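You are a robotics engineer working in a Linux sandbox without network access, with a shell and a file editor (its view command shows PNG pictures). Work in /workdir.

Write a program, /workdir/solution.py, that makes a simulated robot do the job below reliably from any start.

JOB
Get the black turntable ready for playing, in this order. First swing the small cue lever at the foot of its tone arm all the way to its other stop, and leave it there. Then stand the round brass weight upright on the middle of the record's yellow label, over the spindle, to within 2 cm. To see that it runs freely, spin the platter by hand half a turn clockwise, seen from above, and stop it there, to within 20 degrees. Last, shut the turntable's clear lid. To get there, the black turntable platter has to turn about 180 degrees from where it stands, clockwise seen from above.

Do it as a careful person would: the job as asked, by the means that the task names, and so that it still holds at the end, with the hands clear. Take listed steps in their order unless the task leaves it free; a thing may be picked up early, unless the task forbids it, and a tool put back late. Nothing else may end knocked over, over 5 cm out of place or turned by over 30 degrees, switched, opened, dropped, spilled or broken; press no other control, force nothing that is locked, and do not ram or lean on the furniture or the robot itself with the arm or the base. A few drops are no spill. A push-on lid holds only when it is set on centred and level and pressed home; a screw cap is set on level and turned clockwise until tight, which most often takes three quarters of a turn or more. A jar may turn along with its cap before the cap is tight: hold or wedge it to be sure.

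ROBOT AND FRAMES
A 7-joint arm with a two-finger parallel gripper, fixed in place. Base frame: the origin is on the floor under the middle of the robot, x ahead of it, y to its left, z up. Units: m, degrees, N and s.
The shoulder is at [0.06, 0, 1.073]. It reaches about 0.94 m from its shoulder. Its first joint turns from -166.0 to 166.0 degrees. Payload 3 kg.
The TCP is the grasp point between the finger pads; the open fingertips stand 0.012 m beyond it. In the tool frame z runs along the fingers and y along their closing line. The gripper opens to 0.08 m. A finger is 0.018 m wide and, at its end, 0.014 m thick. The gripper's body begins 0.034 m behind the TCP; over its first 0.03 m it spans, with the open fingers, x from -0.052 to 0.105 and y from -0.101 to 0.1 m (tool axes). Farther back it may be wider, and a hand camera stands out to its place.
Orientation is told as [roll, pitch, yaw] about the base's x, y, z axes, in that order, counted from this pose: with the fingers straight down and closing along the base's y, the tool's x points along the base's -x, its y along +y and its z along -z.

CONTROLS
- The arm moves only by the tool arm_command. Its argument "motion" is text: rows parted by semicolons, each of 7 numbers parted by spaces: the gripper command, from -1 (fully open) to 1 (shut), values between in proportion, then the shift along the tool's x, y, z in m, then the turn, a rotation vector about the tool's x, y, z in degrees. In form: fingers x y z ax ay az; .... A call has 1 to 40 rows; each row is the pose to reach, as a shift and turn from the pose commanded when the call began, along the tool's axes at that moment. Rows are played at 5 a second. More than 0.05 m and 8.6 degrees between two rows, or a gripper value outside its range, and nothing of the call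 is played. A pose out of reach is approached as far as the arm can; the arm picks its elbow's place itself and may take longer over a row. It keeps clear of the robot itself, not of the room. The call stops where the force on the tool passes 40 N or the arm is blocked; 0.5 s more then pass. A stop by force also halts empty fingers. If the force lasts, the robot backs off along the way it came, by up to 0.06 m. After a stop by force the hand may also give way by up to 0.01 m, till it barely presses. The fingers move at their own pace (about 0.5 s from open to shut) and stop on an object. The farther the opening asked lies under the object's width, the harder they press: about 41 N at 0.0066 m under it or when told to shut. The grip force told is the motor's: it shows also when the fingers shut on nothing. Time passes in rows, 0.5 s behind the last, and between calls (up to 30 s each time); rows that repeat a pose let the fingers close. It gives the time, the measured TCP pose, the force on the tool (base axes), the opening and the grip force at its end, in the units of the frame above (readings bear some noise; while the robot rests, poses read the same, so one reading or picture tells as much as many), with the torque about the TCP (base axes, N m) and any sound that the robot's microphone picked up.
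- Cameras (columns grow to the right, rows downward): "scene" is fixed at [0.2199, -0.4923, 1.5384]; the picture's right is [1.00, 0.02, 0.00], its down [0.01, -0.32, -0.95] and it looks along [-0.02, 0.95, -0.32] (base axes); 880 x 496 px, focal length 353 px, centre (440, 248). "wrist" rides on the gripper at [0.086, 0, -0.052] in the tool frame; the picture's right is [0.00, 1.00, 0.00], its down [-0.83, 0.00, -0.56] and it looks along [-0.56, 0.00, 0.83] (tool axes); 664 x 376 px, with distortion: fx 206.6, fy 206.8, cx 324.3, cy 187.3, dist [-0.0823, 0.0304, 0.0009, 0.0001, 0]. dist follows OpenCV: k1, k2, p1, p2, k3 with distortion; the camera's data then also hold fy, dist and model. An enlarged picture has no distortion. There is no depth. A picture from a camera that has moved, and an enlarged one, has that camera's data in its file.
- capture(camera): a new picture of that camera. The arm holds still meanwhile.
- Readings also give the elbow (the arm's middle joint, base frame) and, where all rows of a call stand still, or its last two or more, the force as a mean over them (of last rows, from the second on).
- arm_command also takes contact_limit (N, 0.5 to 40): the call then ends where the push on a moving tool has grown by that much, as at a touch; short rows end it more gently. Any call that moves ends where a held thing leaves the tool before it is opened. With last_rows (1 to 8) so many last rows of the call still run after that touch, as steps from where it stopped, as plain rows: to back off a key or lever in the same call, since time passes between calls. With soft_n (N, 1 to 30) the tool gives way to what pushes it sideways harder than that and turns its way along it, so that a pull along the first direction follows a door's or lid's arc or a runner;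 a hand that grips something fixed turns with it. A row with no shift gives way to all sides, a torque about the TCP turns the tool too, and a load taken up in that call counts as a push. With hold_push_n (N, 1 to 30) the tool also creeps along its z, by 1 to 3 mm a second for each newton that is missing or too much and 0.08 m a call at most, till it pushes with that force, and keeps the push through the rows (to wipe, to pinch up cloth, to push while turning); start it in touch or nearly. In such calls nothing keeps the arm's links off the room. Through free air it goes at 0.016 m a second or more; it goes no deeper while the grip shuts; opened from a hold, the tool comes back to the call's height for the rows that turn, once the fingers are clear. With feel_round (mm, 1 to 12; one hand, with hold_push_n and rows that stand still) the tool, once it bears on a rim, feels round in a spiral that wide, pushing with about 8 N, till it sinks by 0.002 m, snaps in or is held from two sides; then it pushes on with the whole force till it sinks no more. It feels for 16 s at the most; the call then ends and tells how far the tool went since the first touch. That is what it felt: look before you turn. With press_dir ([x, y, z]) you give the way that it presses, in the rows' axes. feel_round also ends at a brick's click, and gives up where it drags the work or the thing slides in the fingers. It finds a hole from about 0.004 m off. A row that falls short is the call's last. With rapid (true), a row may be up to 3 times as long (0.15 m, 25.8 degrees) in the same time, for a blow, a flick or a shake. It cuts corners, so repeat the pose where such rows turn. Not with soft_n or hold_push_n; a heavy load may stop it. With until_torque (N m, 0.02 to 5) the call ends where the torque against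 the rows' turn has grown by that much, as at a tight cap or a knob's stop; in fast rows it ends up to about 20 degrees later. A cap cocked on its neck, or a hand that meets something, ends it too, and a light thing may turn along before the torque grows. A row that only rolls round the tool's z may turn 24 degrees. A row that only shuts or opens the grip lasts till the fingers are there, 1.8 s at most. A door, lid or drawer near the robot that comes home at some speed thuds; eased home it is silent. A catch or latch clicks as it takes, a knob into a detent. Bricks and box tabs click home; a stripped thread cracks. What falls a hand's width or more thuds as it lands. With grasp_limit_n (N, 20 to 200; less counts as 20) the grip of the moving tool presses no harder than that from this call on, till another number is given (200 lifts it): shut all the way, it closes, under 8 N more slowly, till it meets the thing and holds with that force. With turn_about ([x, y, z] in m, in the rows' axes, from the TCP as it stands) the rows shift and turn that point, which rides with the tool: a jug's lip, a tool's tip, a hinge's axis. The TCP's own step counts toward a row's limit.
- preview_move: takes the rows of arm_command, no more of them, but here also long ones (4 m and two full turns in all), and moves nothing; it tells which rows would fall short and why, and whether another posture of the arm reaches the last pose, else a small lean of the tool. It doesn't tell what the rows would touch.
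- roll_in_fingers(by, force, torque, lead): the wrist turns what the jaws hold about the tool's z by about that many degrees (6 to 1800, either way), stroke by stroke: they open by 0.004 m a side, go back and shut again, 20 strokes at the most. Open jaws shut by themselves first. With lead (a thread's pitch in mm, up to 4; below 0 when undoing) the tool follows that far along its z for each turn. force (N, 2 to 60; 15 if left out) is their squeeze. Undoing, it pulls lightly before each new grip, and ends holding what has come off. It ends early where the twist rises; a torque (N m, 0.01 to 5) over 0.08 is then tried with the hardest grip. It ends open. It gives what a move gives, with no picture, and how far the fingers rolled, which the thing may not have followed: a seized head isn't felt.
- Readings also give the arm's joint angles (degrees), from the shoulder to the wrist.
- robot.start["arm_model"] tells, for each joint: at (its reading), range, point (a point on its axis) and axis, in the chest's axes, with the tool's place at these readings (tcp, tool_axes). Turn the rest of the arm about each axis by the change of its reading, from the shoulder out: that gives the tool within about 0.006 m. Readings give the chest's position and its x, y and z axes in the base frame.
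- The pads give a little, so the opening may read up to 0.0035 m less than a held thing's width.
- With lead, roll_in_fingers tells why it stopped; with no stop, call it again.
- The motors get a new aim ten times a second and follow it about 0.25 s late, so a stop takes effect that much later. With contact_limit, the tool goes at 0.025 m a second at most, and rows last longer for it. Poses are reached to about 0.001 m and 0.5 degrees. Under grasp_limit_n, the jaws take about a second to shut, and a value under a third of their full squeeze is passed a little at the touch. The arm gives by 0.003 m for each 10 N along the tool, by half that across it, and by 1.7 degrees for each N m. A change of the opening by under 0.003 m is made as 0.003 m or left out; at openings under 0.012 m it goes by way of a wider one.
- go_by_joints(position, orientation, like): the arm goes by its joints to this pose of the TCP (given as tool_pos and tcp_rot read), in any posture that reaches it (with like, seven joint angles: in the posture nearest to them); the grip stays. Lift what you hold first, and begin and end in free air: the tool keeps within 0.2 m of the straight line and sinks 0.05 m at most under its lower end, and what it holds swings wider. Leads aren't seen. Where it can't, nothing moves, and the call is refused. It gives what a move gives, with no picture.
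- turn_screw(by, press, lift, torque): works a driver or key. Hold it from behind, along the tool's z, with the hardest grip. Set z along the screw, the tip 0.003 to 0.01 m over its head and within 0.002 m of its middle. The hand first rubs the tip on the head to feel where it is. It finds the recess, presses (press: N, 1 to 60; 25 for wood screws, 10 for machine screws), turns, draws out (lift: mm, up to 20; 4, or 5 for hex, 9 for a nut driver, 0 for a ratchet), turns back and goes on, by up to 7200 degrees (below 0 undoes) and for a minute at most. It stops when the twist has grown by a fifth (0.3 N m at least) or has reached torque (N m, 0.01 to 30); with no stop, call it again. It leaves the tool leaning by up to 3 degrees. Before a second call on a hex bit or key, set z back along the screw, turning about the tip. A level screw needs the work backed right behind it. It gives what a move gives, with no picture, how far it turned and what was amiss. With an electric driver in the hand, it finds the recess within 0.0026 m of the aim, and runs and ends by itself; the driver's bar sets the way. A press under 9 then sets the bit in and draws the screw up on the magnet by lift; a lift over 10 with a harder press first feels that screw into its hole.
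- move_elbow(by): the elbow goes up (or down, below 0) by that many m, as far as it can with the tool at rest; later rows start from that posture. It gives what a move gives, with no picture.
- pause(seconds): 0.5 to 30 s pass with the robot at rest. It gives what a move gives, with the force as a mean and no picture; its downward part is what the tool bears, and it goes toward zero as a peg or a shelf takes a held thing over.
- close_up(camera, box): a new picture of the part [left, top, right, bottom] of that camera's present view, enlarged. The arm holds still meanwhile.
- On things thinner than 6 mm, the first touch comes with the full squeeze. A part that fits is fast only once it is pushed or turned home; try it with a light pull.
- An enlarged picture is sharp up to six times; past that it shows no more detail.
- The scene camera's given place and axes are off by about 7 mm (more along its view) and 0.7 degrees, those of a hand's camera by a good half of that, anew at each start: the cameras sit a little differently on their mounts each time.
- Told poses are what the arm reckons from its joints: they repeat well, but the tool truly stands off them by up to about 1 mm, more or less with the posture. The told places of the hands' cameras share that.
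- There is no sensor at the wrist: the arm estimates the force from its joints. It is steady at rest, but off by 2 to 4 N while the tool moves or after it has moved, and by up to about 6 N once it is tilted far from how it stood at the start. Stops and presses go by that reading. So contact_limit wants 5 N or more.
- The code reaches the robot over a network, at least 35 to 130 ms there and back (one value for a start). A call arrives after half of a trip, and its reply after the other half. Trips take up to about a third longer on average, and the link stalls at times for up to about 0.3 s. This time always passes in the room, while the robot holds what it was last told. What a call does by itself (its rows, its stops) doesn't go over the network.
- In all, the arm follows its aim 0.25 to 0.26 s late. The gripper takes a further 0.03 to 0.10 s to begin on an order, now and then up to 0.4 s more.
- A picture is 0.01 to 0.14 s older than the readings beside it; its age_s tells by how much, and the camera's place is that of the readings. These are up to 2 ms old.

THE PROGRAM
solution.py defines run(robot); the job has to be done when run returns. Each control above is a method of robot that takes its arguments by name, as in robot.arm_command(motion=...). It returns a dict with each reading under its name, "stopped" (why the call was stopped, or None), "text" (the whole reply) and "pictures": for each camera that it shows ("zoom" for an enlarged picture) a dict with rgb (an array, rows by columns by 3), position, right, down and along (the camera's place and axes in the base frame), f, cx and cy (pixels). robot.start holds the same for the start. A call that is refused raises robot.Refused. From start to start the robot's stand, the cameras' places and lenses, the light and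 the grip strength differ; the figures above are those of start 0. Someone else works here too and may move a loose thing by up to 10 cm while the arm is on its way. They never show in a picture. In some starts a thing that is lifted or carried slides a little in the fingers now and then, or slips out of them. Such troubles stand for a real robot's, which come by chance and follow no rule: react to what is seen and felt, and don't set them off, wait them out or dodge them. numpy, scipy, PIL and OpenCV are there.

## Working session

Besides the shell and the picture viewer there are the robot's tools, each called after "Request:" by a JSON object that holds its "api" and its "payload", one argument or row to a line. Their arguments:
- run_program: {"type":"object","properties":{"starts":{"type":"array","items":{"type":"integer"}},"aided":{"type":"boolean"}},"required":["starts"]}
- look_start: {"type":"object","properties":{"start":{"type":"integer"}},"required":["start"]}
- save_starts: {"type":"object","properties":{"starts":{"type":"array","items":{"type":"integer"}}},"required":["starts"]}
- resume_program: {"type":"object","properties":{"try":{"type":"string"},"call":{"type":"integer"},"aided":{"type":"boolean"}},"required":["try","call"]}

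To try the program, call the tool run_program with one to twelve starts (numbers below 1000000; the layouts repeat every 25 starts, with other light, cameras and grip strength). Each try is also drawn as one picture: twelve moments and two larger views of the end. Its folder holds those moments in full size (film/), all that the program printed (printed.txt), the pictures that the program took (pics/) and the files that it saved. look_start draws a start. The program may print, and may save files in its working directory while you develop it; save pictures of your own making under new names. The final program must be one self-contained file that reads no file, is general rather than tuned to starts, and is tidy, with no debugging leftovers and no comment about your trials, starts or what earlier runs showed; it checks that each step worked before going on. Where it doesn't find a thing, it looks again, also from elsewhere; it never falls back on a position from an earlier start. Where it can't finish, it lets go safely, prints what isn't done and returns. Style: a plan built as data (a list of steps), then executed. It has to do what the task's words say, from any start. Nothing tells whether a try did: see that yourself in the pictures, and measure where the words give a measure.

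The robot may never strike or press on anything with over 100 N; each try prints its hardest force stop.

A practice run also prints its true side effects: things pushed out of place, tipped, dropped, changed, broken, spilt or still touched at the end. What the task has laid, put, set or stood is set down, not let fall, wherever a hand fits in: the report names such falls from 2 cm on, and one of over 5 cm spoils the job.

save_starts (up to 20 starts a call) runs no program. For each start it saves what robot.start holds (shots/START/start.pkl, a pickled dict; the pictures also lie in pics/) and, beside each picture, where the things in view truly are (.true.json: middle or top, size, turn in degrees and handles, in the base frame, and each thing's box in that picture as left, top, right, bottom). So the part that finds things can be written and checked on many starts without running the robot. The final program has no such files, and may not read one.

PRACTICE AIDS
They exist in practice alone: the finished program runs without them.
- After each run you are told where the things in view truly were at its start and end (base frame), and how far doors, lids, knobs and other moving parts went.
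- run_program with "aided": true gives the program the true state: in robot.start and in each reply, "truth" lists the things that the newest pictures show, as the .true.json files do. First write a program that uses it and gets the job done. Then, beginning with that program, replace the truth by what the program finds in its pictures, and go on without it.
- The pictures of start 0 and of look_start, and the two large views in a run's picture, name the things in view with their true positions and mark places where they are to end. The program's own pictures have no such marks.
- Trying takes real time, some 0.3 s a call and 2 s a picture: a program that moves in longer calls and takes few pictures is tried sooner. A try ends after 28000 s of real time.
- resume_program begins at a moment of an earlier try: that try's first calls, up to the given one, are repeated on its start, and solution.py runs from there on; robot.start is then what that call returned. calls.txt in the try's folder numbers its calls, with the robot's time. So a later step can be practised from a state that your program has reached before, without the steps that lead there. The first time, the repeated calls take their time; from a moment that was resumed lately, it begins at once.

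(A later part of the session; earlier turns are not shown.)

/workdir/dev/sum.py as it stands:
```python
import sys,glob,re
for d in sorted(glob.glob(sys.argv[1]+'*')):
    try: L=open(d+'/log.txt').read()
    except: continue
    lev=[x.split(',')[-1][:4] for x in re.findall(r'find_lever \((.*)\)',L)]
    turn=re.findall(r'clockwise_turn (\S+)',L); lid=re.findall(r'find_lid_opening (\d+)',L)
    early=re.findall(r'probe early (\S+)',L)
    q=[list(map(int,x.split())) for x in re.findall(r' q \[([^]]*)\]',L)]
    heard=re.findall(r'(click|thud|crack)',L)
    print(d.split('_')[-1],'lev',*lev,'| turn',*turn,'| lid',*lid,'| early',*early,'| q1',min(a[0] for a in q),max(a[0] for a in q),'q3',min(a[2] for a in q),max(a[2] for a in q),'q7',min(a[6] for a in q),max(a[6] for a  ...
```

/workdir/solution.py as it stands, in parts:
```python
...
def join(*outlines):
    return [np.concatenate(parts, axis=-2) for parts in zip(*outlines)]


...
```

View /workdir/runs/019_start111/film.png

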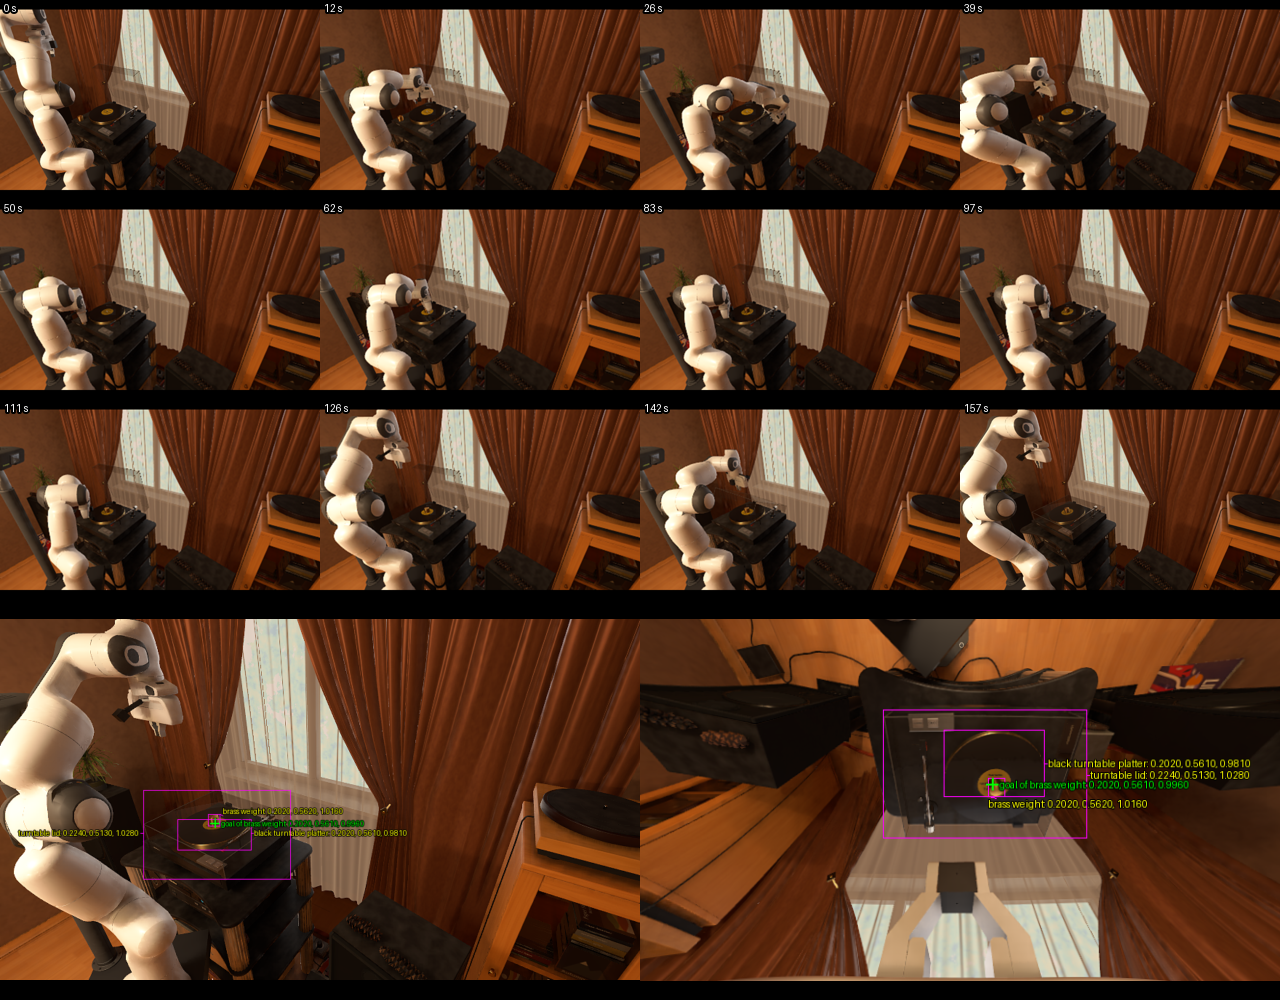

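Request:
{"api": "run_program", "payload": {
  "starts": [117,118,119,120,121,122,123,124,125,126,127,128]
}}

```text
start 117: the program ran to its end; ended at 149 s after 94 calls; force stops 0; side effects: none; picture: runs/020_start117/film.png
truly, at the start (base frame, m): brass weight middle [-0.015, 0.531, 0.986], turned -45.0 degrees; middle of the black turntable's record top [0.202, 0.561, 0.996], turned -45.0 degrees; black turntable platter middle [0.202, 0.561, 0.981], turned to -0.0 degrees (shut 0.0, open 360.0); turntable lid middle [0.361, 0.649, 1.188], turned to 75.0 degrees (shut 0.0, open 75.0)
truly, at the end (base frame, m): brass weight middle [0.203, 0.561, 1.016], turned 133.0 degrees; middle of the black turntable's record top [0.202, 0.561, 0.996], turned 133.0 degrees; black turntable platter middle [0.202, 0.561, 0.981], turned to 181.9 degrees (shut 0.0, open 360.0); turntable lid middle [0.224, 0.513, 1.028], turned to -0.0 degrees (shut 0.0, open 75.0)
truly, parts that move: black turntable platter turns from 0 (shut) to 360 (open) degrees: -0 at the start, -0.3 to 181.9 on the way, 181.9 at the end; turntable lid turns from 0 (shut) to 75 (open) degrees: 75 at the start, -0 to 75 on the way, -0 at the end; black turntable speed key slides from 0 (shut) to 2 (open) mm: -0 at the start, -0 to -0 on the way, -0 at the end; black turntable start key slides from 0 (shut) to 2 (open) mm: -0 at the start, -0 to -0 on the way, -0 at the end; black turntable arm tube turns from 0 (shut) to 14 (open) degrees: -0.1 at the start, -0.1 to 0.2 on the way, 0.2 at the end; black turntable tonearm turns from 0 (shut) to 51 (open) degrees: -0 at the start, -0 to -0 on the way, 0 at the end; stylus box lid turns from 0 (shut) to 105 (open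) degrees: -0 at the start, -0 to -0 on the way, -0 at the end; disc tray slides from 0 (shut) to 150 (open) mm: 0 at the start, 0 to 0 on the way, 0 at the end
The turntable is ready for playing.

start 118: the program ran to its end; ended at 155 s after 98 calls; force stops 0; side effects: none; picture: runs/020_start118/film.png
truly, at the start (base frame, m): black turntable cue lever middle [0.394, 0.428, 0.985], turned to -0.0 degrees (shut 0.0, open 50.0); brass weight middle [-0.015, 0.531, 0.986], turned -45.0 degrees; middle of the black turntable's record top [0.202, 0.561, 0.996], turned -45.0 degrees; black turntable platter middle [0.202, 0.561, 0.981], turned to -0.0 degrees (shut 0.0, open 360.0); turntable lid middle [0.361, 0.649, 1.188], turned to 75.0 degrees (shut 0.0, open 75.0); fir cone middle [0.657, -0.09, 0.967], turned -51.0 degrees
truly, at the end (base frame, m): brass weight middle [0.203, 0.562, 1.016], turned 135.0 degrees; middle of the black turntable's record top [0.202, 0.561, 0.996], turned 135.0 degrees; black turntable platter middle [0.202, 0.561, 0.981], turned to 179.5 degrees (shut 0.0, open 360.0); turntable lid middle [0.224, 0.513, 1.028], turned to -0.0 degrees (shut 0.0, open 75.0)
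truly, parts that move: black turntable cue lever turns from 0 (shut) to 50 (open) degrees: -0 at the start, -0 to 50 on the way, 49.9 at the end; black turntable platter turns from 0 (shut) to 360 (open) degrees: -0 at the start, -0 to 180.1 on the way, 179.5 at the end; turntable lid turns from 0 (shut) to 75 (open) degrees: 75 at the start, -0 to 75 on the way, -0 at the end; black turntable speed key slides from 0 (shut) to 2 (open) mm: -0 at the start, -0 to -0 on the way, -0 at the end; black turntable start key slides from 0 (shut) to 2 (open) mm: -0 at the start, -0 to -0 on the way, -0 at the end; black turntable arm tube turns from 0 (shut) to 14 (open) degrees: -0.1 at the start, -0.1 to 0.2 on the way, 0.2 at the end; black turntable tonearm turns from 0 (shut) to 51 (open) degrees: -0 at the start, -0 to -0 on the way, 0 at the end; stylus box lid turns from 0 (shut) to 105 (open) degrees: -0 at the start, -0 to -0 on the way, -0 at the end
solution.py:301: RuntimeWarning: All-NaN slice encountered
  inside = np.nanmedian(view.sample(view.yellow, centre + circle(0.75 * LABEL_RADIUS)))
The turntable is ready for playing.

start 119: the program ran to its end; ended at 151 s after 94 calls; force stops 0; side effects: none; picture: runs/020_start119/film.png
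truly, at the start (base frame, m): black turntable cue lever middle [0.394, 0.428, 0.985], turned to -0.0 degrees (shut 0.0, open 50.0); middle of the black turntable's record top [0.202, 0.561, 0.996], turned -45.0 degrees; black turntable platter middle [0.202, 0.561, 0.981], turned to -0.0 degrees (shut 0.0, open 360.0); turntable lid middle [0.361, 0.649, 1.188], turned to 75.0 degrees (shut 0.0, open 75.0); fir cone middle [0.657, -0.09, 0.967], turned -51.0 degrees
truly, at the end (base frame, m): brass weight middle [0.203, 0.561, 1.016], turned 133.0 degrees; middle of the black turntable's record top [0.202, 0.561, 0.996], turned 133.0 degrees; black turntable platter middle [0.202, 0.561, 0.981], turned to 181.5 degrees (shut 0.0, open 360.0); turntable lid middle [0.224, 0.513, 1.028], turned to -0.0 degrees (shut 0.0, open 75.0)
truly, parts that move: black turntable cue lever turns from 0 (shut) to 50 (open) degrees: -0 at the start, -0 to 50 on the way, 49.9 at the end; black turntable platter turns from 0 (shut) to 360 (open) degrees: -0 at the start, -0 to 181.5 on the way, 181.5 at the end; turntable lid turns from 0 (shut) to 75 (open) degrees: 75 at the start, -0 to 75 on the way, -0 at the end; black turntable speed key slides from 0 (shut) to 2 (open) mm: -0 at the start, -0 to -0 on the way, -0 at the end; black turntable start key slides from 0 (shut) to 2 (open) mm: -0 at the start, -0 to -0 on the way, -0 at the end; black turntable arm tube turns from 0 (shut) to 14 (open) degrees: -0.1 at the start, -0.1 to 0.2 on the way, 0.2 at the end; black turntable tonearm turns from 0 (shut) to 51 (open) degrees: -0 at the start, -0 to -0 on the way, 0 at the end; stylus box lid turns from 0 (shut) to 105 (open) degrees: -0 at the start, -0 to -0 on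 the way, -0 at the end
The turntable is ready for playing.

start 120: the program ran to its end; ended at 152 s after 95 calls; force stops 0; side effects: none; picture: runs/020_start120/film.png
truly, at the start (base frame, m): brass weight middle [-0.015, 0.531, 0.986], turned -45.0 degrees; middle of the black turntable's record top [0.202, 0.561, 0.996], turned -45.0 degrees; black turntable platter middle [0.202, 0.561, 0.981], turned to -0.0 degrees (shut 0.0, open 360.0); turntable lid middle [0.361, 0.649, 1.188], turned to 75.0 degrees (shut 0.0, open 75.0)
truly, at the end (base frame, m): brass weight middle [0.202, 0.562, 1.016], turned 134.0 degrees; middle of the black turntable's record top [0.202, 0.561, 0.996], turned 135.0 degrees; black turntable platter middle [0.202, 0.561, 0.981], turned to 180.3 degrees (shut 0.0, open 360.0); turntable lid middle [0.224, 0.513, 1.028], turned to -0.0 degrees (shut 0.0, open 75.0)
truly, parts that move: black turntable platter turns from 0 (shut) to 360 (open) degrees: -0 at the start, -0.1 to 180.3 on the way, 180.3 at the end; turntable lid turns from 0 (shut) to 75 (open) degrees: 75 at the start, -0 to 75 on the way, -0 at the end; black turntable speed key slides from 0 (shut) to 2 (open) mm: -0 at the start, -0 to -0 on the way, -0 at the end; black turntable start key slides from 0 (shut) to 2 (open) mm: -0 at the start, -0 to -0 on the way, -0 at the end; black turntable arm tube turns from 0 (shut) to 14 (open) degrees: -0.1 at the start, -0.1 to 0.2 on the way, 0.2 at the end; black turntable tonearm turns from 0 (shut) to 51 (open) degrees: -0 at the start, -0 to -0 on the way, 0 at the end; stylus box lid turns from 0 (shut) to 105 (open) degrees: -0 at the start, -0 to -0 on the way, -0 at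 the end; disc tray slides from 0 (shut) to 150 (open) mm: 0 at the start, 0 to 0 on the way, 0 at the end
The turntable is ready for playing.

start 121: the program ran to its end; ended at 150 s after 94 calls; force stops 0; side effects: none; picture: runs/020_start121/film.png
truly, at the start (base frame, m): black turntable cue lever middle [0.394, 0.428, 0.985], turned to -0.0 degrees (shut 0.0, open 50.0); brass weight middle [-0.015, 0.531, 0.986], turned -45.0 degrees; middle of the black turntable's record top [0.202, 0.561, 0.996], turned -45.0 degrees; black turntable platter middle [0.202, 0.561, 0.981], turned to -0.0 degrees (shut 0.0, open 360.0); turntable lid middle [0.361, 0.649, 1.188], turned to 75.0 degrees (shut 0.0, open 75.0); fir cone middle [0.657, -0.09, 0.967], turned -51.0 degrees
truly, at the end (base frame, m): brass weight middle [0.203, 0.562, 1.016], turned 134.0 degrees; middle of the black turntable's record top [0.202, 0.561, 0.996], turned 134.0 degrees; black turntable platter middle [0.202, 0.561, 0.981], turned to 180.5 degrees (shut 0.0, open 360.0); turntable lid middle [0.224, 0.513, 1.028], turned to -0.0 degrees (shut 0.0, open 75.0)
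truly, parts that move: black turntable cue lever turns from 0 (shut) to 50 (open) degrees: -0 at the start, -0 to 50 on the way, 49.9 at the end; black turntable platter turns from 0 (shut) to 360 (open) degrees: -0 at the start, -0.1 to 180.5 on the way, 180.5 at the end; turntable lid turns from 0 (shut) to 75 (open) degrees: 75 at the start, -0 to 75 on the way, -0 at the end; black turntable speed key slides from 0 (shut) to 2 (open) mm: -0 at the start, -0 to -0 on the way, -0 at the end; black turntable start key slides from 0 (shut) to 2 (open) mm: -0 at the start, -0 to -0 on the way, -0 at the end; black turntable arm tube turns from 0 (shut) to 14 (open) degrees: -0.1 at the start, -0.1 to 0.2 on the way, 0.2 at the end; black turntable tonearm turns from 0 (shut) to 51 (open) degrees: -0 at the start, -0 to -0 on the way, 0 at the end; stylus box lid turns from 0 (shut) to 105 (open) degrees: -0 at the start, -0 to -0 on the way, -0 at the end
The turntable is ready for playing.

start 122: the program ran to its end; ended at 149 s after 94 calls; force stops 0; side effects: none; picture: runs/020_start122/film.png
truly, at the start (base frame, m): black turntable cue lever middle [0.394, 0.428, 0.985], turned to -0.0 degrees (shut 0.0, open 50.0); brass weight middle [-0.015, 0.531, 0.986], turned -45.0 degrees; middle of the black turntable's record top [0.202, 0.561, 0.996], turned -45.0 degrees; black turntable platter middle [0.202, 0.561, 0.981], turned to -0.0 degrees (shut 0.0, open 360.0); turntable lid middle [0.361, 0.649, 1.188], turned to 75.0 degrees (shut 0.0, open 75.0); fir cone middle [0.657, -0.09, 0.967], turned -51.0 degrees
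truly, at the end (base frame, m): brass weight middle [0.202, 0.561, 1.016], turned 134.0 degrees; middle of the black turntable's record top [0.202, 0.561, 0.996], turned 134.0 degrees; black turntable platter middle [0.202, 0.561, 0.981], turned to 181.2 degrees (shut 0.0, open 360.0); turntable lid middle [0.224, 0.513, 1.028], turned to -0.0 degrees (shut 0.0, open 75.0)
truly, parts that move: black turntable cue lever turns from 0 (shut) to 50 (open) degrees: -0 at the start, -0 to 50 on the way, 49.9 at the end; black turntable platter turns from 0 (shut) to 360 (open) degrees: -0 at the start, -0.1 to 181.3 on the way, 181.2 at the end; turntable lid turns from 0 (shut) to 75 (open) degrees: 75 at the start, -0 to 75 on the way, -0 at the end; black turntable speed key slides from 0 (shut) to 2 (open) mm: -0 at the start, -0 to -0 on the way, -0 at the end; black turntable start key slides from 0 (shut) to 2 (open) mm: -0 at the start, -0 to -0 on the way, -0 at the end; black turntable arm tube turns from 0 (shut) to 14 (open) degrees: -0.1 at the start, -0.1 to 0.2 on the way, 0.2 at the end; black turntable tonearm turns from 0 (shut) to 51 (open) degrees: -0 at the start, -0 to -0 on the way, 0 at the end; stylus box lid turns from 0 (shut) to 105 (open) degrees: -0 at the start, -0 to -0 on the way, -0 at the end
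The turntable is ready for playing.

start 123: the program ran to its end; ended at 153 s after 95 calls; force stops 0; side effects: none; picture: runs/020_start123/film.png
truly, at the start (base frame, m): brass weight middle [-0.015, 0.531, 0.986], turned -45.0 degrees; middle of the black turntable's record top [0.202, 0.561, 0.996], turned -45.0 degrees; black turntable platter middle [0.202, 0.561, 0.981], turned to -0.0 degrees (shut 0.0, open 360.0); turntable lid middle [0.361, 0.649, 1.188], turned to 75.0 degrees (shut 0.0, open 75.0)
truly, at the end (base frame, m): brass weight middle [0.202, 0.561, 1.016], turned 136.0 degrees; middle of the black turntable's record top [0.202, 0.561, 0.996], turned 136.0 degrees; black turntable platter middle [0.202, 0.561, 0.981], turned to 178.7 degrees (shut 0.0, open 360.0); turntable lid middle [0.224, 0.513, 1.028], turned to -0.0 degrees (shut 0.0, open 75.0)
truly, parts that move: black turntable platter turns from 0 (shut) to 360 (open) degrees: -0 at the start, -0 to 179 on the way, 178.7 at the end; turntable lid turns from 0 (shut) to 75 (open) degrees: 75 at the start, -0 to 75 on the way, -0 at the end; black turntable cue lever turns from 0 (shut) to 50 (open) degrees: -0 at the start, -0 to 50 on the way, 49.9 at the end; black turntable speed key slides from 0 (shut) to 2 (open) mm: -0 at the start, -0 to -0 on the way, -0 at the end; black turntable start key slides from 0 (shut) to 2 (open) mm: -0 at the start, -0 to -0 on the way, -0 at the end; black turntable arm tube turns from 0 (shut) to 14 (open) degrees: -0.1 at the start, -0.1 to 0.2 on the way, 0.2 at the end; black turntable tonearm turns from 0 (shut) to 51 (open) degrees: -0 at the start, -0 to -0 on the way, 0 at the end; stylus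 box lid turns from 0 (shut) to 105 (open) degrees: -0 at the start, -0 to -0 on the way, -0 at the end
The turntable is ready for playing.

start 124: the program ran to its end; ended at 158 s after 96 calls; force stops 0; side effects: none; picture: runs/020_start124/film.png
truly, at the start (base frame, m): brass weight middle [-0.015, 0.531, 0.986], turned -45.0 degrees; middle of the black turntable's record top [0.202, 0.562, 0.996], turned -45.0 degrees; black turntable platter middle [0.202, 0.562, 0.981], turned to -0.0 degrees (shut 0.0, open 360.0); turntable lid middle [0.361, 0.65, 1.188], turned to 75.0 degrees (shut 0.0, open 75.0)
truly, at the end (base frame, m): brass weight middle [0.202, 0.562, 1.016], turned 136.0 degrees; middle of the black turntable's record top [0.202, 0.562, 0.996], turned 136.0 degrees; black turntable platter middle [0.202, 0.562, 0.981], turned to 178.7 degrees (shut 0.0, open 360.0); turntable lid middle [0.224, 0.513, 1.028], turned to -0.0 degrees (shut 0.0, open 75.0)
truly, parts that move: black turntable platter turns from 0 (shut) to 360 (open) degrees: -0 at the start, -0 to 178.7 on the way, 178.7 at the end; turntable lid turns from 0 (shut) to 75 (open) degrees: 75 at the start, -0 to 75 on the way, -0 at the end; black turntable speed key slides from 0 (shut) to 2 (open) mm: -0 at the start, -0 to -0 on the way, -0 at the end; black turntable start key slides from 0 (shut) to 2 (open) mm: -0 at the start, -0 to -0 on the way, -0 at the end; black turntable arm tube turns from 0 (shut) to 14 (open) degrees: -0.1 at the start, -0.1 to 0.2 on the way, 0.2 at the end; black turntable tonearm turns from 0 (shut) to 51 (open) degrees: -0 at the start, -0 to -0 on the way, 0 at the end; stylus box lid turns from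 0 (shut) to 105 (open) degrees: -0 at the start, -0 to -0 on the way, -0 at the end; disc tray slides from 0 (shut) to 150 (open) mm: 0 at the start, 0 to 0 on the way, 0 at the end
The turntable is ready for playing.

start 125: the program ran to its end; ended at 150 s after 97 calls; force stops 0; side effects: none; picture: runs/020_start125/film.png
truly, at the start (base frame, m): brass weight middle [-0.015, 0.602, 0.986], turned -45.0 degrees; middle of the black turntable's record top [0.202, 0.632, 0.996], turned -45.0 degrees; black turntable platter middle [0.202, 0.632, 0.981], turned to -0.0 degrees (shut 0.0, open 360.0); turntable lid middle [0.361, 0.72, 1.188], turned to 75.0 degrees (shut 0.0, open 75.0)
truly, at the end (base frame, m): brass weight middle [0.203, 0.632, 1.016], turned 133.0 degrees; middle of the black turntable's record top [0.202, 0.632, 0.996], turned 134.0 degrees; black turntable platter middle [0.202, 0.632, 0.981], turned to 181.4 degrees (shut 0.0, open 360.0); turntable lid middle [0.224, 0.583, 1.028], turned to -0.0 degrees (shut 0.0, open 75.0)
truly, parts that move: black turntable platter turns from 0 (shut) to 360 (open) degrees: -0 at the start, -0 to 181.4 on the way, 181.4 at the end; turntable lid turns from 0 (shut) to 75 (open) degrees: 75 at the start, -0 to 75 on the way, -0 at the end; black turntable speed key slides from 0 (shut) to 2 (open) mm: -0 at the start, -0 to -0 on the way, -0 at the end; black turntable start key slides from 0 (shut) to 2 (open) mm: -0 at the start, -0 to -0 on the way, -0 at the end; black turntable arm tube turns from 0 (shut) to 14 (open) degrees: -0.1 at the start, -0.1 to 0.2 on the way, 0.2 at the end; black turntable tonearm turns from 0 (shut) to 51 (open) degrees: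 -0 at the start, -0 to -0 on the way, 0 at the end; stylus box lid turns from 0 (shut) to 105 (open) degrees: -0 at the start, -0 to -0 on the way, -0 at the end; disc tray slides from 0 (shut) to 150 (open) mm: 0 at the start, 0 to 0 on the way, 0 at the end
The turntable is ready for playing.

start 126: the program ran to its end; ended at 150 s after 94 calls; force stops 0; side effects: none; picture: runs/020_start126/film.png
truly, at the start (base frame, m): brass weight middle [0.021, 0.496, 0.986], turned -45.0 degrees; middle of the black turntable's record top [0.238, 0.526, 0.996], turned -45.0 degrees; black turntable platter middle [0.238, 0.526, 0.981], turned to -0.0 degrees (shut 0.0, open 360.0); turntable lid middle [0.396, 0.614, 1.188], turned to 75.0 degrees (shut 0.0, open 75.0)
truly, at the end (base frame, m): brass weight middle [0.238, 0.526, 1.016], turned 135.0 degrees; middle of the black turntable's record top [0.238, 0.526, 0.996], turned 135.0 degrees; black turntable platter middle [0.238, 0.526, 0.981], turned to 179.7 degrees (shut 0.0, open 360.0); turntable lid middle [0.26, 0.477, 1.028], turned to -0.0 degrees (shut 0.0, open 75.0)
truly, parts that move: black turntable platter turns from 0 (shut) to 360 (open) degrees: -0 at the start, -0 to 179.8 on the way, 179.7 at the end; turntable lid turns from 0 (shut) to 75 (open) degrees: 75 at the start, -0 to 75 on the way, -0 at the end; black turntable speed key slides from 0 (shut) to 2 (open) mm: -0 at the start, -0 to -0 on the way, -0 at the end; black turntable start key slides from 0 (shut) to 2 (open) mm: -0 at the start, -0 to -0 on the way, -0 at the end; black turntable arm tube turns from 0 (shut) to 14 (open) degrees: -0.1 at the start, -0.1 to 0.2 on the way, 0.2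 at the end; black turntable tonearm turns from 0 (shut) to 51 (open) degrees: -0 at the start, -0 to -0 on the way, 0 at the end; stylus box lid turns from 0 (shut) to 105 (open) degrees: -0 at the start, -0 to -0 on the way, -0 at the end; disc tray slides from 0 (shut) to 150 (open) mm: 0 at the start, 0 to 0 on the way, 0 at the end
The turntable is ready for playing.

start 127: the program ran to its end; ended at 153 s after 95 calls; force stops 0; side effects: none; picture: runs/020_start127/film.png
truly, at the start (base frame, m): brass weight middle [-0.015, 0.531, 0.986], turned -45.0 degrees; middle of the black turntable's record top [0.202, 0.561, 0.996], turned -45.0 degrees; black turntable platter middle [0.202, 0.561, 0.981], turned to -0.0 degrees (shut 0.0, open 360.0); turntable lid middle [0.361, 0.649, 1.188], turned to 75.0 degrees (shut 0.0, open 75.0)
truly, at the end (base frame, m): brass weight middle [0.203, 0.561, 1.016], turned 134.0 degrees; middle of the black turntable's record top [0.202, 0.561, 0.996], turned 134.0 degrees; black turntable platter middle [0.202, 0.561, 0.981], turned to 181.3 degrees (shut 0.0, open 360.0); turntable lid middle [0.224, 0.513, 1.028], turned to -0.0 degrees (shut 0.0, open 75.0)
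truly, parts that move: black turntable platter turns from 0 (shut) to 360 (open) degrees: -0 at the start, -0 to 181.3 on the way, 181.3 at the end; turntable lid turns from 0 (shut) to 75 (open) degrees: 75 at the start, -0 to 75 on the way, -0 at the end; black turntable speed key slides from 0 (shut) to 2 (open) mm: -0 at the start, -0 to -0 on the way, -0 at the end; black turntable start key slides from 0 (shut) to 2 (open) mm: -0 at the start, -0 to -0 on the way, -0 at the end; black turntable arm tube turns from 0 (shut) to 14 (open) degrees: -0.1 at the start, -0.1 to 0.2 on the way, 0.2 at the end; black turntable tonearm turns from 0 (shut) to 51 (open) degrees: -0 at the start, -0 to -0 on the way, 0 at the end; stylus box lid turns from 0 (shut) to 105 (open) degrees: -0 at the start, -0 to -0 on the way, -0 at the end; disc tray slides from 0 (shut) to 150 (open) mm: 0 at the start, 0 to 0 on the way, 0 at the end
The turntable is ready for playing.

start 128: the program ran to its end; ended at 174 s after 113 calls; force stops 2, the hardest at 50 N; side effects: none; picture: runs/020_start128/film.png
truly, at the start (base frame, m): brass weight middle [-0.015, 0.602, 0.986], turned -45.0 degrees; middle of the black turntable's record top [0.202, 0.632, 0.996], turned -45.0 degrees; black turntable platter middle [0.202, 0.632, 0.981], turned to -0.0 degrees (shut 0.0, open 360.0); turntable lid middle [0.361, 0.72, 1.188], turned to 75.0 degrees (shut 0.0, open 75.0)
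truly, at the end (base frame, m): brass weight middle [0.202, 0.632, 1.016], turned 132.0 degrees; middle of the black turntable's record top [0.202, 0.632, 0.996], turned 135.0 degrees; black turntable platter middle [0.202, 0.632, 0.981], turned to 180.0 degrees (shut 0.0, open 360.0); turntable lid middle [0.224, 0.584, 1.028], turned to -0.0 degrees (shut 0.0, open 75.0)
truly, parts that move: black turntable platter turns from 0 (shut) to 360 (open) degrees: -0 at the start, -0 to 180.3 on the way, 180 at the end; turntable lid turns from 0 (shut) to 75 (open) degrees: 75 at the start, -0 to 75 on the way, -0 at the end; black turntable speed key slides from 0 (shut) to 2 (open) mm: -0 at the start, -0 to -0 on the way, -0 at the end; black turntable start key slides from 0 (shut) to 2 (open) mm: -0 at the start, -0 to -0 on the way, -0 at the end; black turntable arm tube turns from 0 (shut) to 14 (open) degrees: -0.1 at the start, -0.1 to 0.2 on the way, 0.2 at the end; black turntable tonearm turns from 0 (shut) to 51 (open) degrees: -0 at the start, -0 to -0 on the way, 0 at the end; stylus box lid turns from 0 (shut) to 105 (open) degrees: -0 at the start, -0 to -0 on the way, -0 at the end; disc tray slides from 0 (shut) to 150 (open) mm: 0 at the start, 0 to 0 on the way, 0 at the end
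stand the weight over the spindle: stopped in row 1: the force on the tool passed its limit at 50 N (the readings are from after the stop); the commanded pose is now the measured one
The turntable is ready for playing.
```

```bash
cd /workdir; python dev/sum.py runs/020 | cut -c1-150; awk '/===== swing/{f=1} /===== stand/{f=0} f' runs/020_start128/log.txt | sed 's/ q \[[^]]*\]//' | cut -c1-150 | head -48; head -14 runs/020_start118/log.txt | cut -c1-100
```

```text
start117 lev 8.00 60.0 | turn 0 60 121 181 | lid 75 0 | early -0.3 0.0 -0.3 0.1 0.5 1.2 | q1 22 73 q3 -12 50 q7 -169 94 click 
start118 lev 7.50 59.5 | turn 0 60 121 179 | lid 75 0 | early 0.2 -0.6 -1.1 -0.4 0.1 1.3 | q1 5 76 q3 -11 51 q7 -168 95 click 
start119 lev 9.00 60.0 | turn 0 61 122 181 | lid 75 0 | early -0.9 -0.9 -0.8 -0.2 0.0 0.2 | q1 0 78 q3 -16 49 q7 -169 94 click 
start120 lev 8.50 60.0 | turn 0 60 121 181 | lid 75 0 | early -0.8 -0.9 -1.0 -0.3 -0.1 0.4 | q1 35 73 q3 -12 50 q7 -169 94 click 
start121 lev 8.50 60.0 | turn 0 61 121 180 | lid 75 0 | early -0.5 -0.8 -0.5 0.1 0.3 0.9 | q1 0 74 q3 -12 50 q7 -169 94 click 
start122 lev 9.00 60.0 | turn 0 60 121 181 | lid 75 0 | early -0.2 -0.7 -1.0 -0.3 0.0 1.2 | q1 5 81 q3 -14 49 q7 -169 94 click 
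start123 lev 8.00 60.0 | turn 0 61 122 179 | lid 75 0 | early -0.5 -0.4 -1.0 -0.7 -0.1 0.8 | q1 34 71 q3 -12 51 q7 -168 95 click 
start124 lev 9.00 60.0 | turn 0 61 122 179 | lid 75 0 | early -0.6 -0.8 -1.3 -1.0 -0.5 0.1 | q1 34 73 q3 -12 51 q7 -168 95 click 
start125 lev 8.50 60.0 | turn 0 61 121 181 | lid 75 0 | early -0.8 -0.6 -0.5 0.0 0.4 0.2 | q1 14 73 q3 0 48 q7 -165 99 click 
start126 lev 9.00 60.0 | turn 0 61 122 180 | lid 75 0 | early -0.2 -1.0 0.2 0.8 1.3 1.2 | q1 19 71 q3 -15 56 q7 -174 86 click 
start127 lev 9.00 60.0 | turn 0 61 123 180 | lid 75 0 | early -0.6 -1.3 0.0 0.4 0.8 0.8 | q1 34 73 q3 -11 51 q7 -169 94 click 
start128 lev 9.00 60.0 | turn 0 60 121 180 | lid 75 0 | early -0.6 1.4 -0.4 -1.3 -0.5 -0.1 0.5 | q1 17 74 q3 2 49 q7 -170 101 click 
===== swing the cue lever to its other stop True [201.7 631.4 996.6] -45.10
t35.8 [268.2  30.4  99.5] F [0.3, 1.8, 0.2] w0.0800   
t38.3 [  41.  -170.4  224.9] F [1.0, 0.7, -0.8] w0.0800   
pic 12
  > spot_weight [-130. -176.  -30.]
t41.5 [-130.5 -177.5   62.6] F [0.2, 1.7, 0.4] w0.0800   
pic 13
  > find_weight W([-131.5 -175.5  -30. ],[0. 0.])
t43.0 [-131.2 -174.7   65. ] F [0.6, 0.3, -0.6] w0.0800   
pic 14
  > find_weight W([-132.  -175.7  -29.5],[0. 0.])
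t44.5 [-132.4 -176.7   31.5] F [0.7, 2.3, 1.3] w0.0800   
t46.9 [-131.3 -175.9   -8.4] F [-1.3, 0.5, 1.7] w0.0800 {'contact_limit': 8}  
t47.8 [-131.2 -175.7   -8.3] F [-1.0, 1.8, 1.3] w0.0438  stopped in row 1: the force on the tool passed its limit at 42 N (the  
t48.5 [-131.4 -175.9   -8.4] F [-0.2, 0.6, -1.8] w0.0423  stopped in row 1: the force on the tool passed its limit at 50 N (the  
t49.7 [-131.9 -175.3   -7.6] F [-0.3, -0.2, -1.0] w0.0421   
t50.8 [-131.8 -175.5   -7.6] F [-0.2, -0.8, -0.9] w0.0421 {'contact_limit': 6} stopped in row 3: the force on the tool changed by as much as was aske 
  probe early 1.4
t52.4 [-131.8 -175.5   -7.6] F [-0.5, -0.3, -2.0] w0.0800   
t54.0 [-131.9 -175.4   52.1] F [0.2, 1.0, -1.2] w0.0800   
t55.2 [-131.4 -176.   114. ] F [0.4, 1.6, 0.4] w0.0800   
t57.2 [  59.9 -190.2  234.1] F [-0.4, 1.7, -0.4] w0.0800   
pic 15
  > spot_weight [-129. -177.  -30.]
t60.9 [-130.  -178.2   63.9] F [0.5, 0.7, 0.4] w0.0800   
pic 16
  > find_weight W([-131. -176.  -30.],[0. 0.])
t62.5 [-130.5 -175.6   64.6] F [0.2, 0.9, -0.6] w0.0800   
pic 17
  > find_weight W([-130.5 -175.7  -30.2],[-0.7  0. ])
t64.0 [-131.1 -175.6   30.8] F [-1.5, 0.9, -0.1] w0.0800   
t66.4 [-130.9 -176.1   -8.8] F [-1.2, 0.7, -1.1] w0.0800 {'contact_limit': 8}  
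t68.2 [-130.9 -176.1   -8.8] F [-1.2, 1.8, -1.4] w0.0424   
t69.8 [-130.5 -175.9   29.5] F [1.8, 1.1, -6.1] w0.0424   
pic 18
  > find_held_weight W([-129.5 -175.7    7.9],[-0.2 -0.1])
t73.7 [-1.2  0.2 38.5] F [0.3, 0.3, -4.9] w0.0424   
pic 19
  > find_held_weight W([-0.2 -0.2 17.1],[-0.2 -0.1])
t75.2 [-1.   0.4 34.9] F [-0.4, 2.6, -3.8] w0.0424   
t77.3 [-1.1  0.4 21. ] F [-1.9, 1.4, -2.3] w0.0424 {'contact_limit': 6} stopped in row 7: the force on the tool changed by as much as was aske 
  probe early -0.4
t78.9 [-1.1  0.4 20.9] F [-1.7, 1.4, 0.6] w0.0800   
t80.0 [-0.3  0.4 99.9] F [0.2, 1.4, 0.4] w0.0800   
t82.2 [  59.9 -190.7  234.7] F [0.1, 0.2, 0.5] w0.0800   
pic 20
  > spot_weight [ 1. -1.  0.]
t85.8 [ 1.3 -1.  93.1] F [0.0, 1.5, 0.5] w0.0800   
t1.5 [ 457.3   44.1 1473.4] F [-0.7, -0.4, -0.2] w0.0801 q [  5  -8   1  64   0 124   0]   
pic 1
  > find_label None
  > find_label [ 192.5  537.4 1008.1]
t4.3 [ 155.5  388.3 1474. ] F [-0.5, -0.6, 0.8] w0.0801 q [ 69  -8   6  64   1 124  -1]   
pic 2
  > find_label [204.6 567.9 991.8]
  > find_heading -45.5088
t6.7 [  40.  -170.7  222.8] F [-0.1, -1.0, 0.2] w0.0801 q [ 71 -25  10 123   4  82  34]   
pic 3
  > find_label [ 4.6  1.8 -3.6]
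pic 4
pic 5
t8.9 [-10.3 -40.  124.1] F [-0.9, -2.0, 0.3] w0.0801 q [ 63   0  16 112   0  68  79]   
```

```bash
cd /workdir && awk '$2>43 && $2<51' runs/020_start128/calls.txt; cat > dev/e10.py <<'E'
def run(robot):
    s=robot.start; print(s['t'],s['tool_pos'],s['tcp_rot'],s['gripper_width'])
    def go(m,**k):
        d=robot.arm_command(motion=m,**k); print(k,d['t'],d['tool_pos'],d['force'],d['moment'],d['gripper_width'],d['grip_force'],(d['stopped'] or '')[:80])
    for i in range(4):
        go('; '.join(['1 0 0 0 0 0 0']*4)); go('; '.join(['-1 0 0 0 0 0 0']*4))
E
cp dev/e10.py solution.py
```

```text
35 43.1 s close_up
36 44.5 s arm_command
37 46.9 s arm_command
38 47.8 s arm_command
39 48.5 s arm_command
40 49.7 s arm_command
41 50.8 s arm_command
```

Request:
{"api": "resume_program", "payload": {
  "try": "runs/020_start128",
  "call": 37,
  "aided": true
}}

```text
start 128: the program ran to its end; ended at 59 s after 8 calls; force stops 1, the hardest at 42 N; side effects: none; picture: runs/021_start128/film.png
truly, at the start (base frame, m): brass weight middle [-0.015, 0.602, 0.986], turned -45.0 degrees; middle of the black turntable's record top [0.202, 0.632, 0.996], turned -45.0 degrees; black turntable platter middle [0.202, 0.632, 0.981], turned to -0.0 degrees (shut 0.0, open 360.0); turntable lid middle [0.361, 0.72, 1.188], turned to 75.0 degrees (shut 0.0, open 75.0)
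truly, at the end (base frame, m): brass weight middle [-0.014, 0.601, 0.986], turned -47.0 degrees; middle of the black turntable's record top [0.202, 0.632, 0.996], turned -45.0 degrees; black turntable platter middle [0.202, 0.632, 0.981], turned to -0.0 degrees (shut 0.0, open 360.0); turntable lid middle [0.361, 0.72, 1.188], turned to 75.0 degrees (shut 0.0, open 75.0); stylus box lid middle [-0.055, 0.704, 0.916], turned to -0.0 degrees (shut 0.0, open 105.0); stylus box middle [-0.055, 0.705, 0.899], turned -45.0 degrees; record middle [0.202, 0.632, 0.995], turned -45.0 degrees; black turntable middle [0.228, 0.588, 0.952], turned -45.0 degrees; disc tray middle [0.082, 0.613, 0.726], slid to 0.0 (shut 0.0, open 0.15); black turntable speed key middle [0.202, 0.385, 0.98], slid to -0.0 (shut 0.0, open 0.002); black turntable start key middle [0.23, 0.356, 0.98], slid to -0.0 (shut 0.0, open 0.002); disc player play key middle [0.126, 0.437, 0.701], slid to -0.0 (shut 0.0, open 0.002); disc player middle [0.23, 0.583, 0.698], turned -45.0 degrees; disc player pause key middle [0.154, 0.409, 0.701], slid to -0.0 (shut 0.0, open 0.002); black turntable arm tube middle [0.411, 0.559, 1.023], turned to 0.2 degrees (shut 0.0, open 14.0)
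truly, parts that move: black turntable platter turns from 0 (shut) to 360 (open) degrees: -0 at the start, -0 to -0 on the way, -0 at the end; turntable lid turns from 0 (shut) to 75 (open) degrees: 75 at the start, 75 to 75 on the way, 75 at the end; black turntable speed key slides from 0 (shut) to 2 (open) mm: -0 at the start, -0 to -0 on the way, -0 at the end; black turntable start key slides from 0 (shut) to 2 (open) mm: -0 at the start, -0 to -0 on the way, -0 at the end; black turntable arm tube turns from 0 (shut) to 14 (open) degrees: -0.1 at the start, -0.1 to 0.2 on the way, 0.2 at the end; black turntable tonearm turns from 0 (shut) to 51 (open) degrees: -0 at the start, -0 to -0 on the way, 0 at the end; stylus box lid turns from 0 (shut) to 105 (open) degrees: -0 at the start, -0 to -0 on the way, -0 at the end; disc tray slides from 0 (shut) to 150 (open) mm: 0 at the start, 0 to 0 on the way, 0 at the end
46.9 [-0.0157, 0.6003, 0.9883] [0.2, -0.2, 8.2] 0.08
{} 47.8 [-0.0155, 0.6003, 0.9884] [-1.0, 1.8, 1.3] [-0.31, -0.02, 0.02] 0.0438 6.2 stopped in row 1: the force on the tool passed its limit at 42 N (the readings a
{} 49.3 [-0.0156, 0.6006, 0.9888] [-0.1, 0.0, 0.8] [-0.03, 0.12, 0.14] 0.08 0.1 
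{} 50.9 [-0.0156, 0.6006, 0.9888] [0.2, -1.2, 1.7] [0.0, 0.05, 0.1] 0.0424 36.6 
{} 52.5 [-0.0156, 0.6006, 0.9888] [0.0, -0.2, 1.0] [-0.01, 0.13, 0.13] 0.08 0.0 
{} 54.3 [-0.0156, 0.6005, 0.9888] [-0.3, 0.3, 1.0] [-0.03, 0.07, 0.14] 0.0424 36.8 
{} 56.1 [-0.0156, 0.6005, 0.9888] [0.0, -0.1, 1.0] [-0.02, 0.13, 0.13] 0.08 0.1 
{} 57.7 [-0.0155, 0.6005, 0.9888] [-0.6, 0.3, 1.4] [-0.08, 0.1, 0.12] 0.0424 37.3 
{} 59.3 [-0.0156, 0.6005, 0.9888] [0.0, -0.1, 1.2] [-0.02, 0.13, 0.13] 0.08 0.1
```

```bash
cd /workdir && cat > dev/e10.py <<'E'
def run(robot):
    def go(m,**k):
        d=robot.arm_command(motion=m,**k); print(k,d['t'],d['force'],d['moment'],d['gripper_width'],d['grip_force'],(d['stopped'] or '')[17:64])
    rows=lambda g,y=0,n=4:'; '.join(['%g 0 %g 0 0 0 0'%(g,y)]*n)
    go(rows(1),grasp_limit_n=45); 
    for lim in (45,200):
        for y in (0.002,-0.002,0.003,-0.003,0.0015,-0.0015,0.005,-0.005):
            robot.arm_command(motion=rows(-1),grasp_limit_n=200); robot.arm_command(motion=rows(-1,y,3)); go(rows(1),grasp_limit_n=lim)
E
cp dev/e10.py solution.py
```

```text
(no output)
```

Request:
{"api": "resume_program", "payload": {
  "try": "runs/020_start128",
  "call": 37,
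  "aided": true
}}

```text
start 128: the program ran to its end; ended at 120 s after 49 calls; force stops 3, the hardest at 58 N; side effects: record weight is still touched; picture: runs/022_start128/film.png
truly, at the start (base frame, m): brass weight middle [-0.015, 0.602, 0.986], turned -45.0 degrees; middle of the black turntable's record top [0.202, 0.632, 0.996], turned -45.0 degrees; black turntable platter middle [0.202, 0.632, 0.981], turned to -0.0 degrees (shut 0.0, open 360.0); turntable lid middle [0.361, 0.72, 1.188], turned to 75.0 degrees (shut 0.0, open 75.0)
truly, at the end (base frame, m): brass weight middle [-0.013, 0.603, 0.986], turned -50.0 degrees; middle of the black turntable's record top [0.202, 0.632, 0.996], turned -45.0 degrees; black turntable platter middle [0.202, 0.632, 0.981], turned to -0.0 degrees (shut 0.0, open 360.0); turntable lid middle [0.361, 0.72, 1.188], turned to 75.0 degrees (shut 0.0, open 75.0); stylus box lid middle [-0.055, 0.704, 0.916], turned to -0.0 degrees (shut 0.0, open 105.0); stylus box middle [-0.055, 0.705, 0.899], turned -45.0 degrees; record middle [0.202, 0.632, 0.995], turned -45.0 degrees; black turntable middle [0.228, 0.588, 0.952], turned -45.0 degrees; disc tray middle [0.082, 0.613, 0.726], slid to 0.0 (shut 0.0, open 0.15); black turntable speed key middle [0.202, 0.385, 0.98], slid to -0.0 (shut 0.0, open 0.002); black turntable start key middle [0.23, 0.356, 0.98], slid to -0.0 (shut 0.0, open 0.002); disc player play key middle [0.126, 0.437, 0.701], slid to -0.0 (shut 0.0, open 0.002); disc player middle [0.23, 0.583, 0.698], turned -45.0 degrees; disc player pause key middle [0.154, 0.409, 0.701], slid to -0.0 (shut 0.0, open 0.002); black turntable arm tube middle [0.411, 0.559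, 1.023], turned to 0.2 degrees (shut 0.0, open 14.0)
truly, parts that move: black turntable platter turns from 0 (shut) to 360 (open) degrees: -0 at the start, -0 to -0 on the way, -0 at the end; turntable lid turns from 0 (shut) to 75 (open) degrees: 75 at the start, 75 to 75 on the way, 75 at the end; stylus box lid turns from 0 (shut) to 105 (open) degrees: -0 at the start, -0 to -0 on the way, -0 at the end; disc tray slides from 0 (shut) to 150 (open) mm: 0 at the start, 0 to 0 on the way, 0 at the end; black turntable speed key slides from 0 (shut) to 2 (open) mm: -0 at the start, -0 to -0 on the way, -0 at the end; black turntable start key slides from 0 (shut) to 2 (open) mm: -0 at the start, -0 to -0 on the way, -0 at the end; disc player play key slides from 0 (shut) to 2 (open) mm: -0 at the start, -0 to -0 on the way, -0 at the end; disc player pause key slides from 0 (shut) to 2 (open) mm: -0 at the start, -0 to -0 on the way, -0 at the end
{'grasp_limit_n': 45} 47.8 [-1.0, 1.8, 1.3] [-0.31, -0.02, 0.02] 0.0438 6.2  the force on the tool passed its limit at 42 N
{'grasp_limit_n': 45} 52.3 [0.2, 1.5, 1.8] [-0.29, 0.02, -0.06] 0.0423 36.8 
{'grasp_limit_n': 45} 56.7 [-0.5, 0.4, 1.0] [-0.18, 0.02, 0.06] 0.0421 36.7 
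{'grasp_limit_n': 45} 61.1 [0.0, 0.2, 0.7] [-0.25, -0.03, 0.02] 0.0423 37.3 
{'grasp_limit_n': 45} 65.6 [0.7, 0.5, -0.6] [-0.07, 0.14, 0.06] 0.0423 37.2 
{'grasp_limit_n': 45} 70.6 [-0.1, 1.5, 0.1] [-0.16, -0.01, -0.15] 0.0423 35.8 
{'grasp_limit_n': 45} 74.6 [-0.2, 1.5, 1.8] [-0.3, -0.2, -0.11] 0.0424 36.9  the force on the tool passed its limit at 40 N
{'grasp_limit_n': 45} 79.2 [-1.0, -0.8, -0.2] [-0.12, -0.19, -0.02] 0.0423 37.2 
{'grasp_limit_n': 45} 82.9 [-0.7, -0.2, 1.8] [-0.19, -0.12, 0.03] 0.0424 36.9  the force on the tool passed its limit at 58 N
{'grasp_limit_n': 200} 87.5 [-0.9, -0.2, 0.7] [-0.13, -0.18, -0.02] 0.0424 37.0 
{'grasp_limit_n': 200} 92.1 [1.7, 1.6, -0.3] [-0.21, 0.21, 0.11] 0.0424 36.8 
{'grasp_limit_n': 200} 96.6 [-0.8, 1.9, -0.2] [-0.26, -0.16, 0.1] 0.0423 37.2 
{'grasp_limit_n': 200} 101.2 [-2.6, 1.5, -0.7] [-0.19, -0.05, 0.13] 0.0423 36.8 
{'grasp_limit_n': 200} 105.8 [-1.7, 1.1, 0.9] [-0.27, -0.03, 0.0] 0.0423 36.9 
{'grasp_limit_n': 200} 110.3 [-0.8, 1.5, 1.3] [-0.28, 0.07, -0.03] 0.0423 36.5 
{'grasp_limit_n': 200} 114.9 [-0.2, -0.8, 0.1] [-0.05, 0.06, 0.01] 0.0423 36.9 
{'grasp_limit_n': 200} 119.5 [1.2, 0.2, 0.9] [0.0, 0.19, 0.06] 0.0424 37.2
```

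```bash
cd /workdir && cat > dev/e10.py <<'E'
def run(robot):
    rows=lambda g,y=0,n=4:'; '.join(['%g 0 %g 0 0 0 0'%(g,y)]*n)
    g=lambda w:1-w/0.04
    def ramp(): return robot.arm_command(motion='; '.join(rows(g(w),0,1) for w in (0.052,0.049,0.046,0.043,0.040,0.037))+'; '+rows(1,0,2))
    def lim(): return robot.arm_command(motion=rows(1),grasp_limit_n=20)
    def plain(): return robot.arm_command(motion=rows(1))
    for f in (ramp,lim,plain):
        out=[]
        for i,y in enumerate([0,0.002,-0.002,0.003,-0.003,0.0015,-0.0015,0.005,-0.005,0.001,-0.001]*3):
            if f is not ramp or i: robot.arm_command(motion=rows(-1,0,2),grasp_limit_n=200); t=robot.arm_command(motion=rows(-1,y,2))['t']
            d=f(); out.append(d['stopped'].split('limit at ')[1][:4] if d['stopped'] else '-')
        print(f.__name__,*out,d['gripper_width'],d['grip_force'],d['t']-t)
    robot.arm_command(motion=rows(-1,0,2))
E
cp dev/e10.py solution.py
```

```text
(no output)
```

Request:
{"api": "resume_program", "payload": {
  "try": "runs/020_start128",
  "call": 37,
  "aided": true
}}

```text
start 128: the program ran to its end; ended at 504 s after 296 calls; force stops 7, the hardest at 46 N; side effects: none; picture: runs/023_start128/film.png
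truly, at the start (base frame, m): brass weight middle [-0.015, 0.602, 0.986], turned -45.0 degrees; middle of the black turntable's record top [0.202, 0.632, 0.996], turned -45.0 degrees; black turntable platter middle [0.202, 0.632, 0.981], turned to -0.0 degrees (shut 0.0, open 360.0); turntable lid middle [0.361, 0.72, 1.188], turned to 75.0 degrees (shut 0.0, open 75.0)
truly, at the end (base frame, m): brass weight middle [-0.013, 0.602, 0.986], turned -50.0 degrees; middle of the black turntable's record top [0.202, 0.632, 0.996], turned -45.0 degrees; black turntable platter middle [0.202, 0.632, 0.981], turned to 0.0 degrees (shut 0.0, open 360.0); turntable lid middle [0.361, 0.72, 1.188], turned to 75.0 degrees (shut 0.0, open 75.0); stylus box lid middle [-0.055, 0.704, 0.916], turned to -0.0 degrees (shut 0.0, open 105.0); stylus box middle [-0.055, 0.705, 0.899], turned -45.0 degrees; record middle [0.202, 0.632, 0.995], turned -45.0 degrees; black turntable middle [0.228, 0.588, 0.952], turned -45.0 degrees; disc tray middle [0.082, 0.613, 0.726], slid to 0.0 (shut 0.0, open 0.15); black turntable speed key middle [0.202, 0.385, 0.98], slid to -0.0 (shut 0.0, open 0.002); black turntable start key middle [0.23, 0.356, 0.98], slid to -0.0 (shut 0.0, open 0.002); disc player play key middle [0.126, 0.437, 0.701], slid to -0.0 (shut 0.0, open 0.002); disc player middle [0.23, 0.583, 0.698], turned -45.0 degrees; disc player pause key middle [0.154, 0.409, 0.701], slid to -0.0 (shut 0.0, open 0.002); black turntable arm tube middle [0.411, 0.559, 1.023], turned to 0.2 degrees (shut 0.0, open 14.0)
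truly, parts that move: black turntable platter turns from 0 (shut) to 360 (open) degrees: -0 at the start, -0 to -0 on the way, 0 at the end; turntable lid turns from 0 (shut) to 75 (open) degrees: 75 at the start, 75 to 75 on the way, 75 at the end; stylus box lid turns from 0 (shut) to 105 (open) degrees: -0 at the start, -0 to -0 on the way, -0 at the end; disc tray slides from 0 (shut) to 150 (open) mm: 0 at the start, 0 to 0 on the way, 0 at the end; black turntable speed key slides from 0 (shut) to 2 (open) mm: -0 at the start, -0 to -0 on the way, -0 at the end; black turntable start key slides from 0 (shut) to 2 (open) mm: -0 at the start, -0 to -0 on the way, -0 at the end; disc player play key slides from 0 (shut) to 2 (open) mm: -0 at the start, -0 to -0 on the way, -0 at the end; disc player pause key slides from 0 (shut) to 2 (open) mm: -0 at the start, -0 to -0 on the way, -0 at the end
ramp - - - - - - - - - - - - - - 40 N - - 40 N - - - - - - - - - - - - - 40 N 40 N 0.0424 9.0 1.6999999999999886
lim 41 N - - - - 46 N - - 40 N - - - - - - - - - - - - - - - - - - - - - - - - 0.0424 18.7 3.400000000000034
plain - - - - - - - - - - - - - - - - - - - - - - - - - - - - - - - - - 0.0424 36.7 1.6000000000000227
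```

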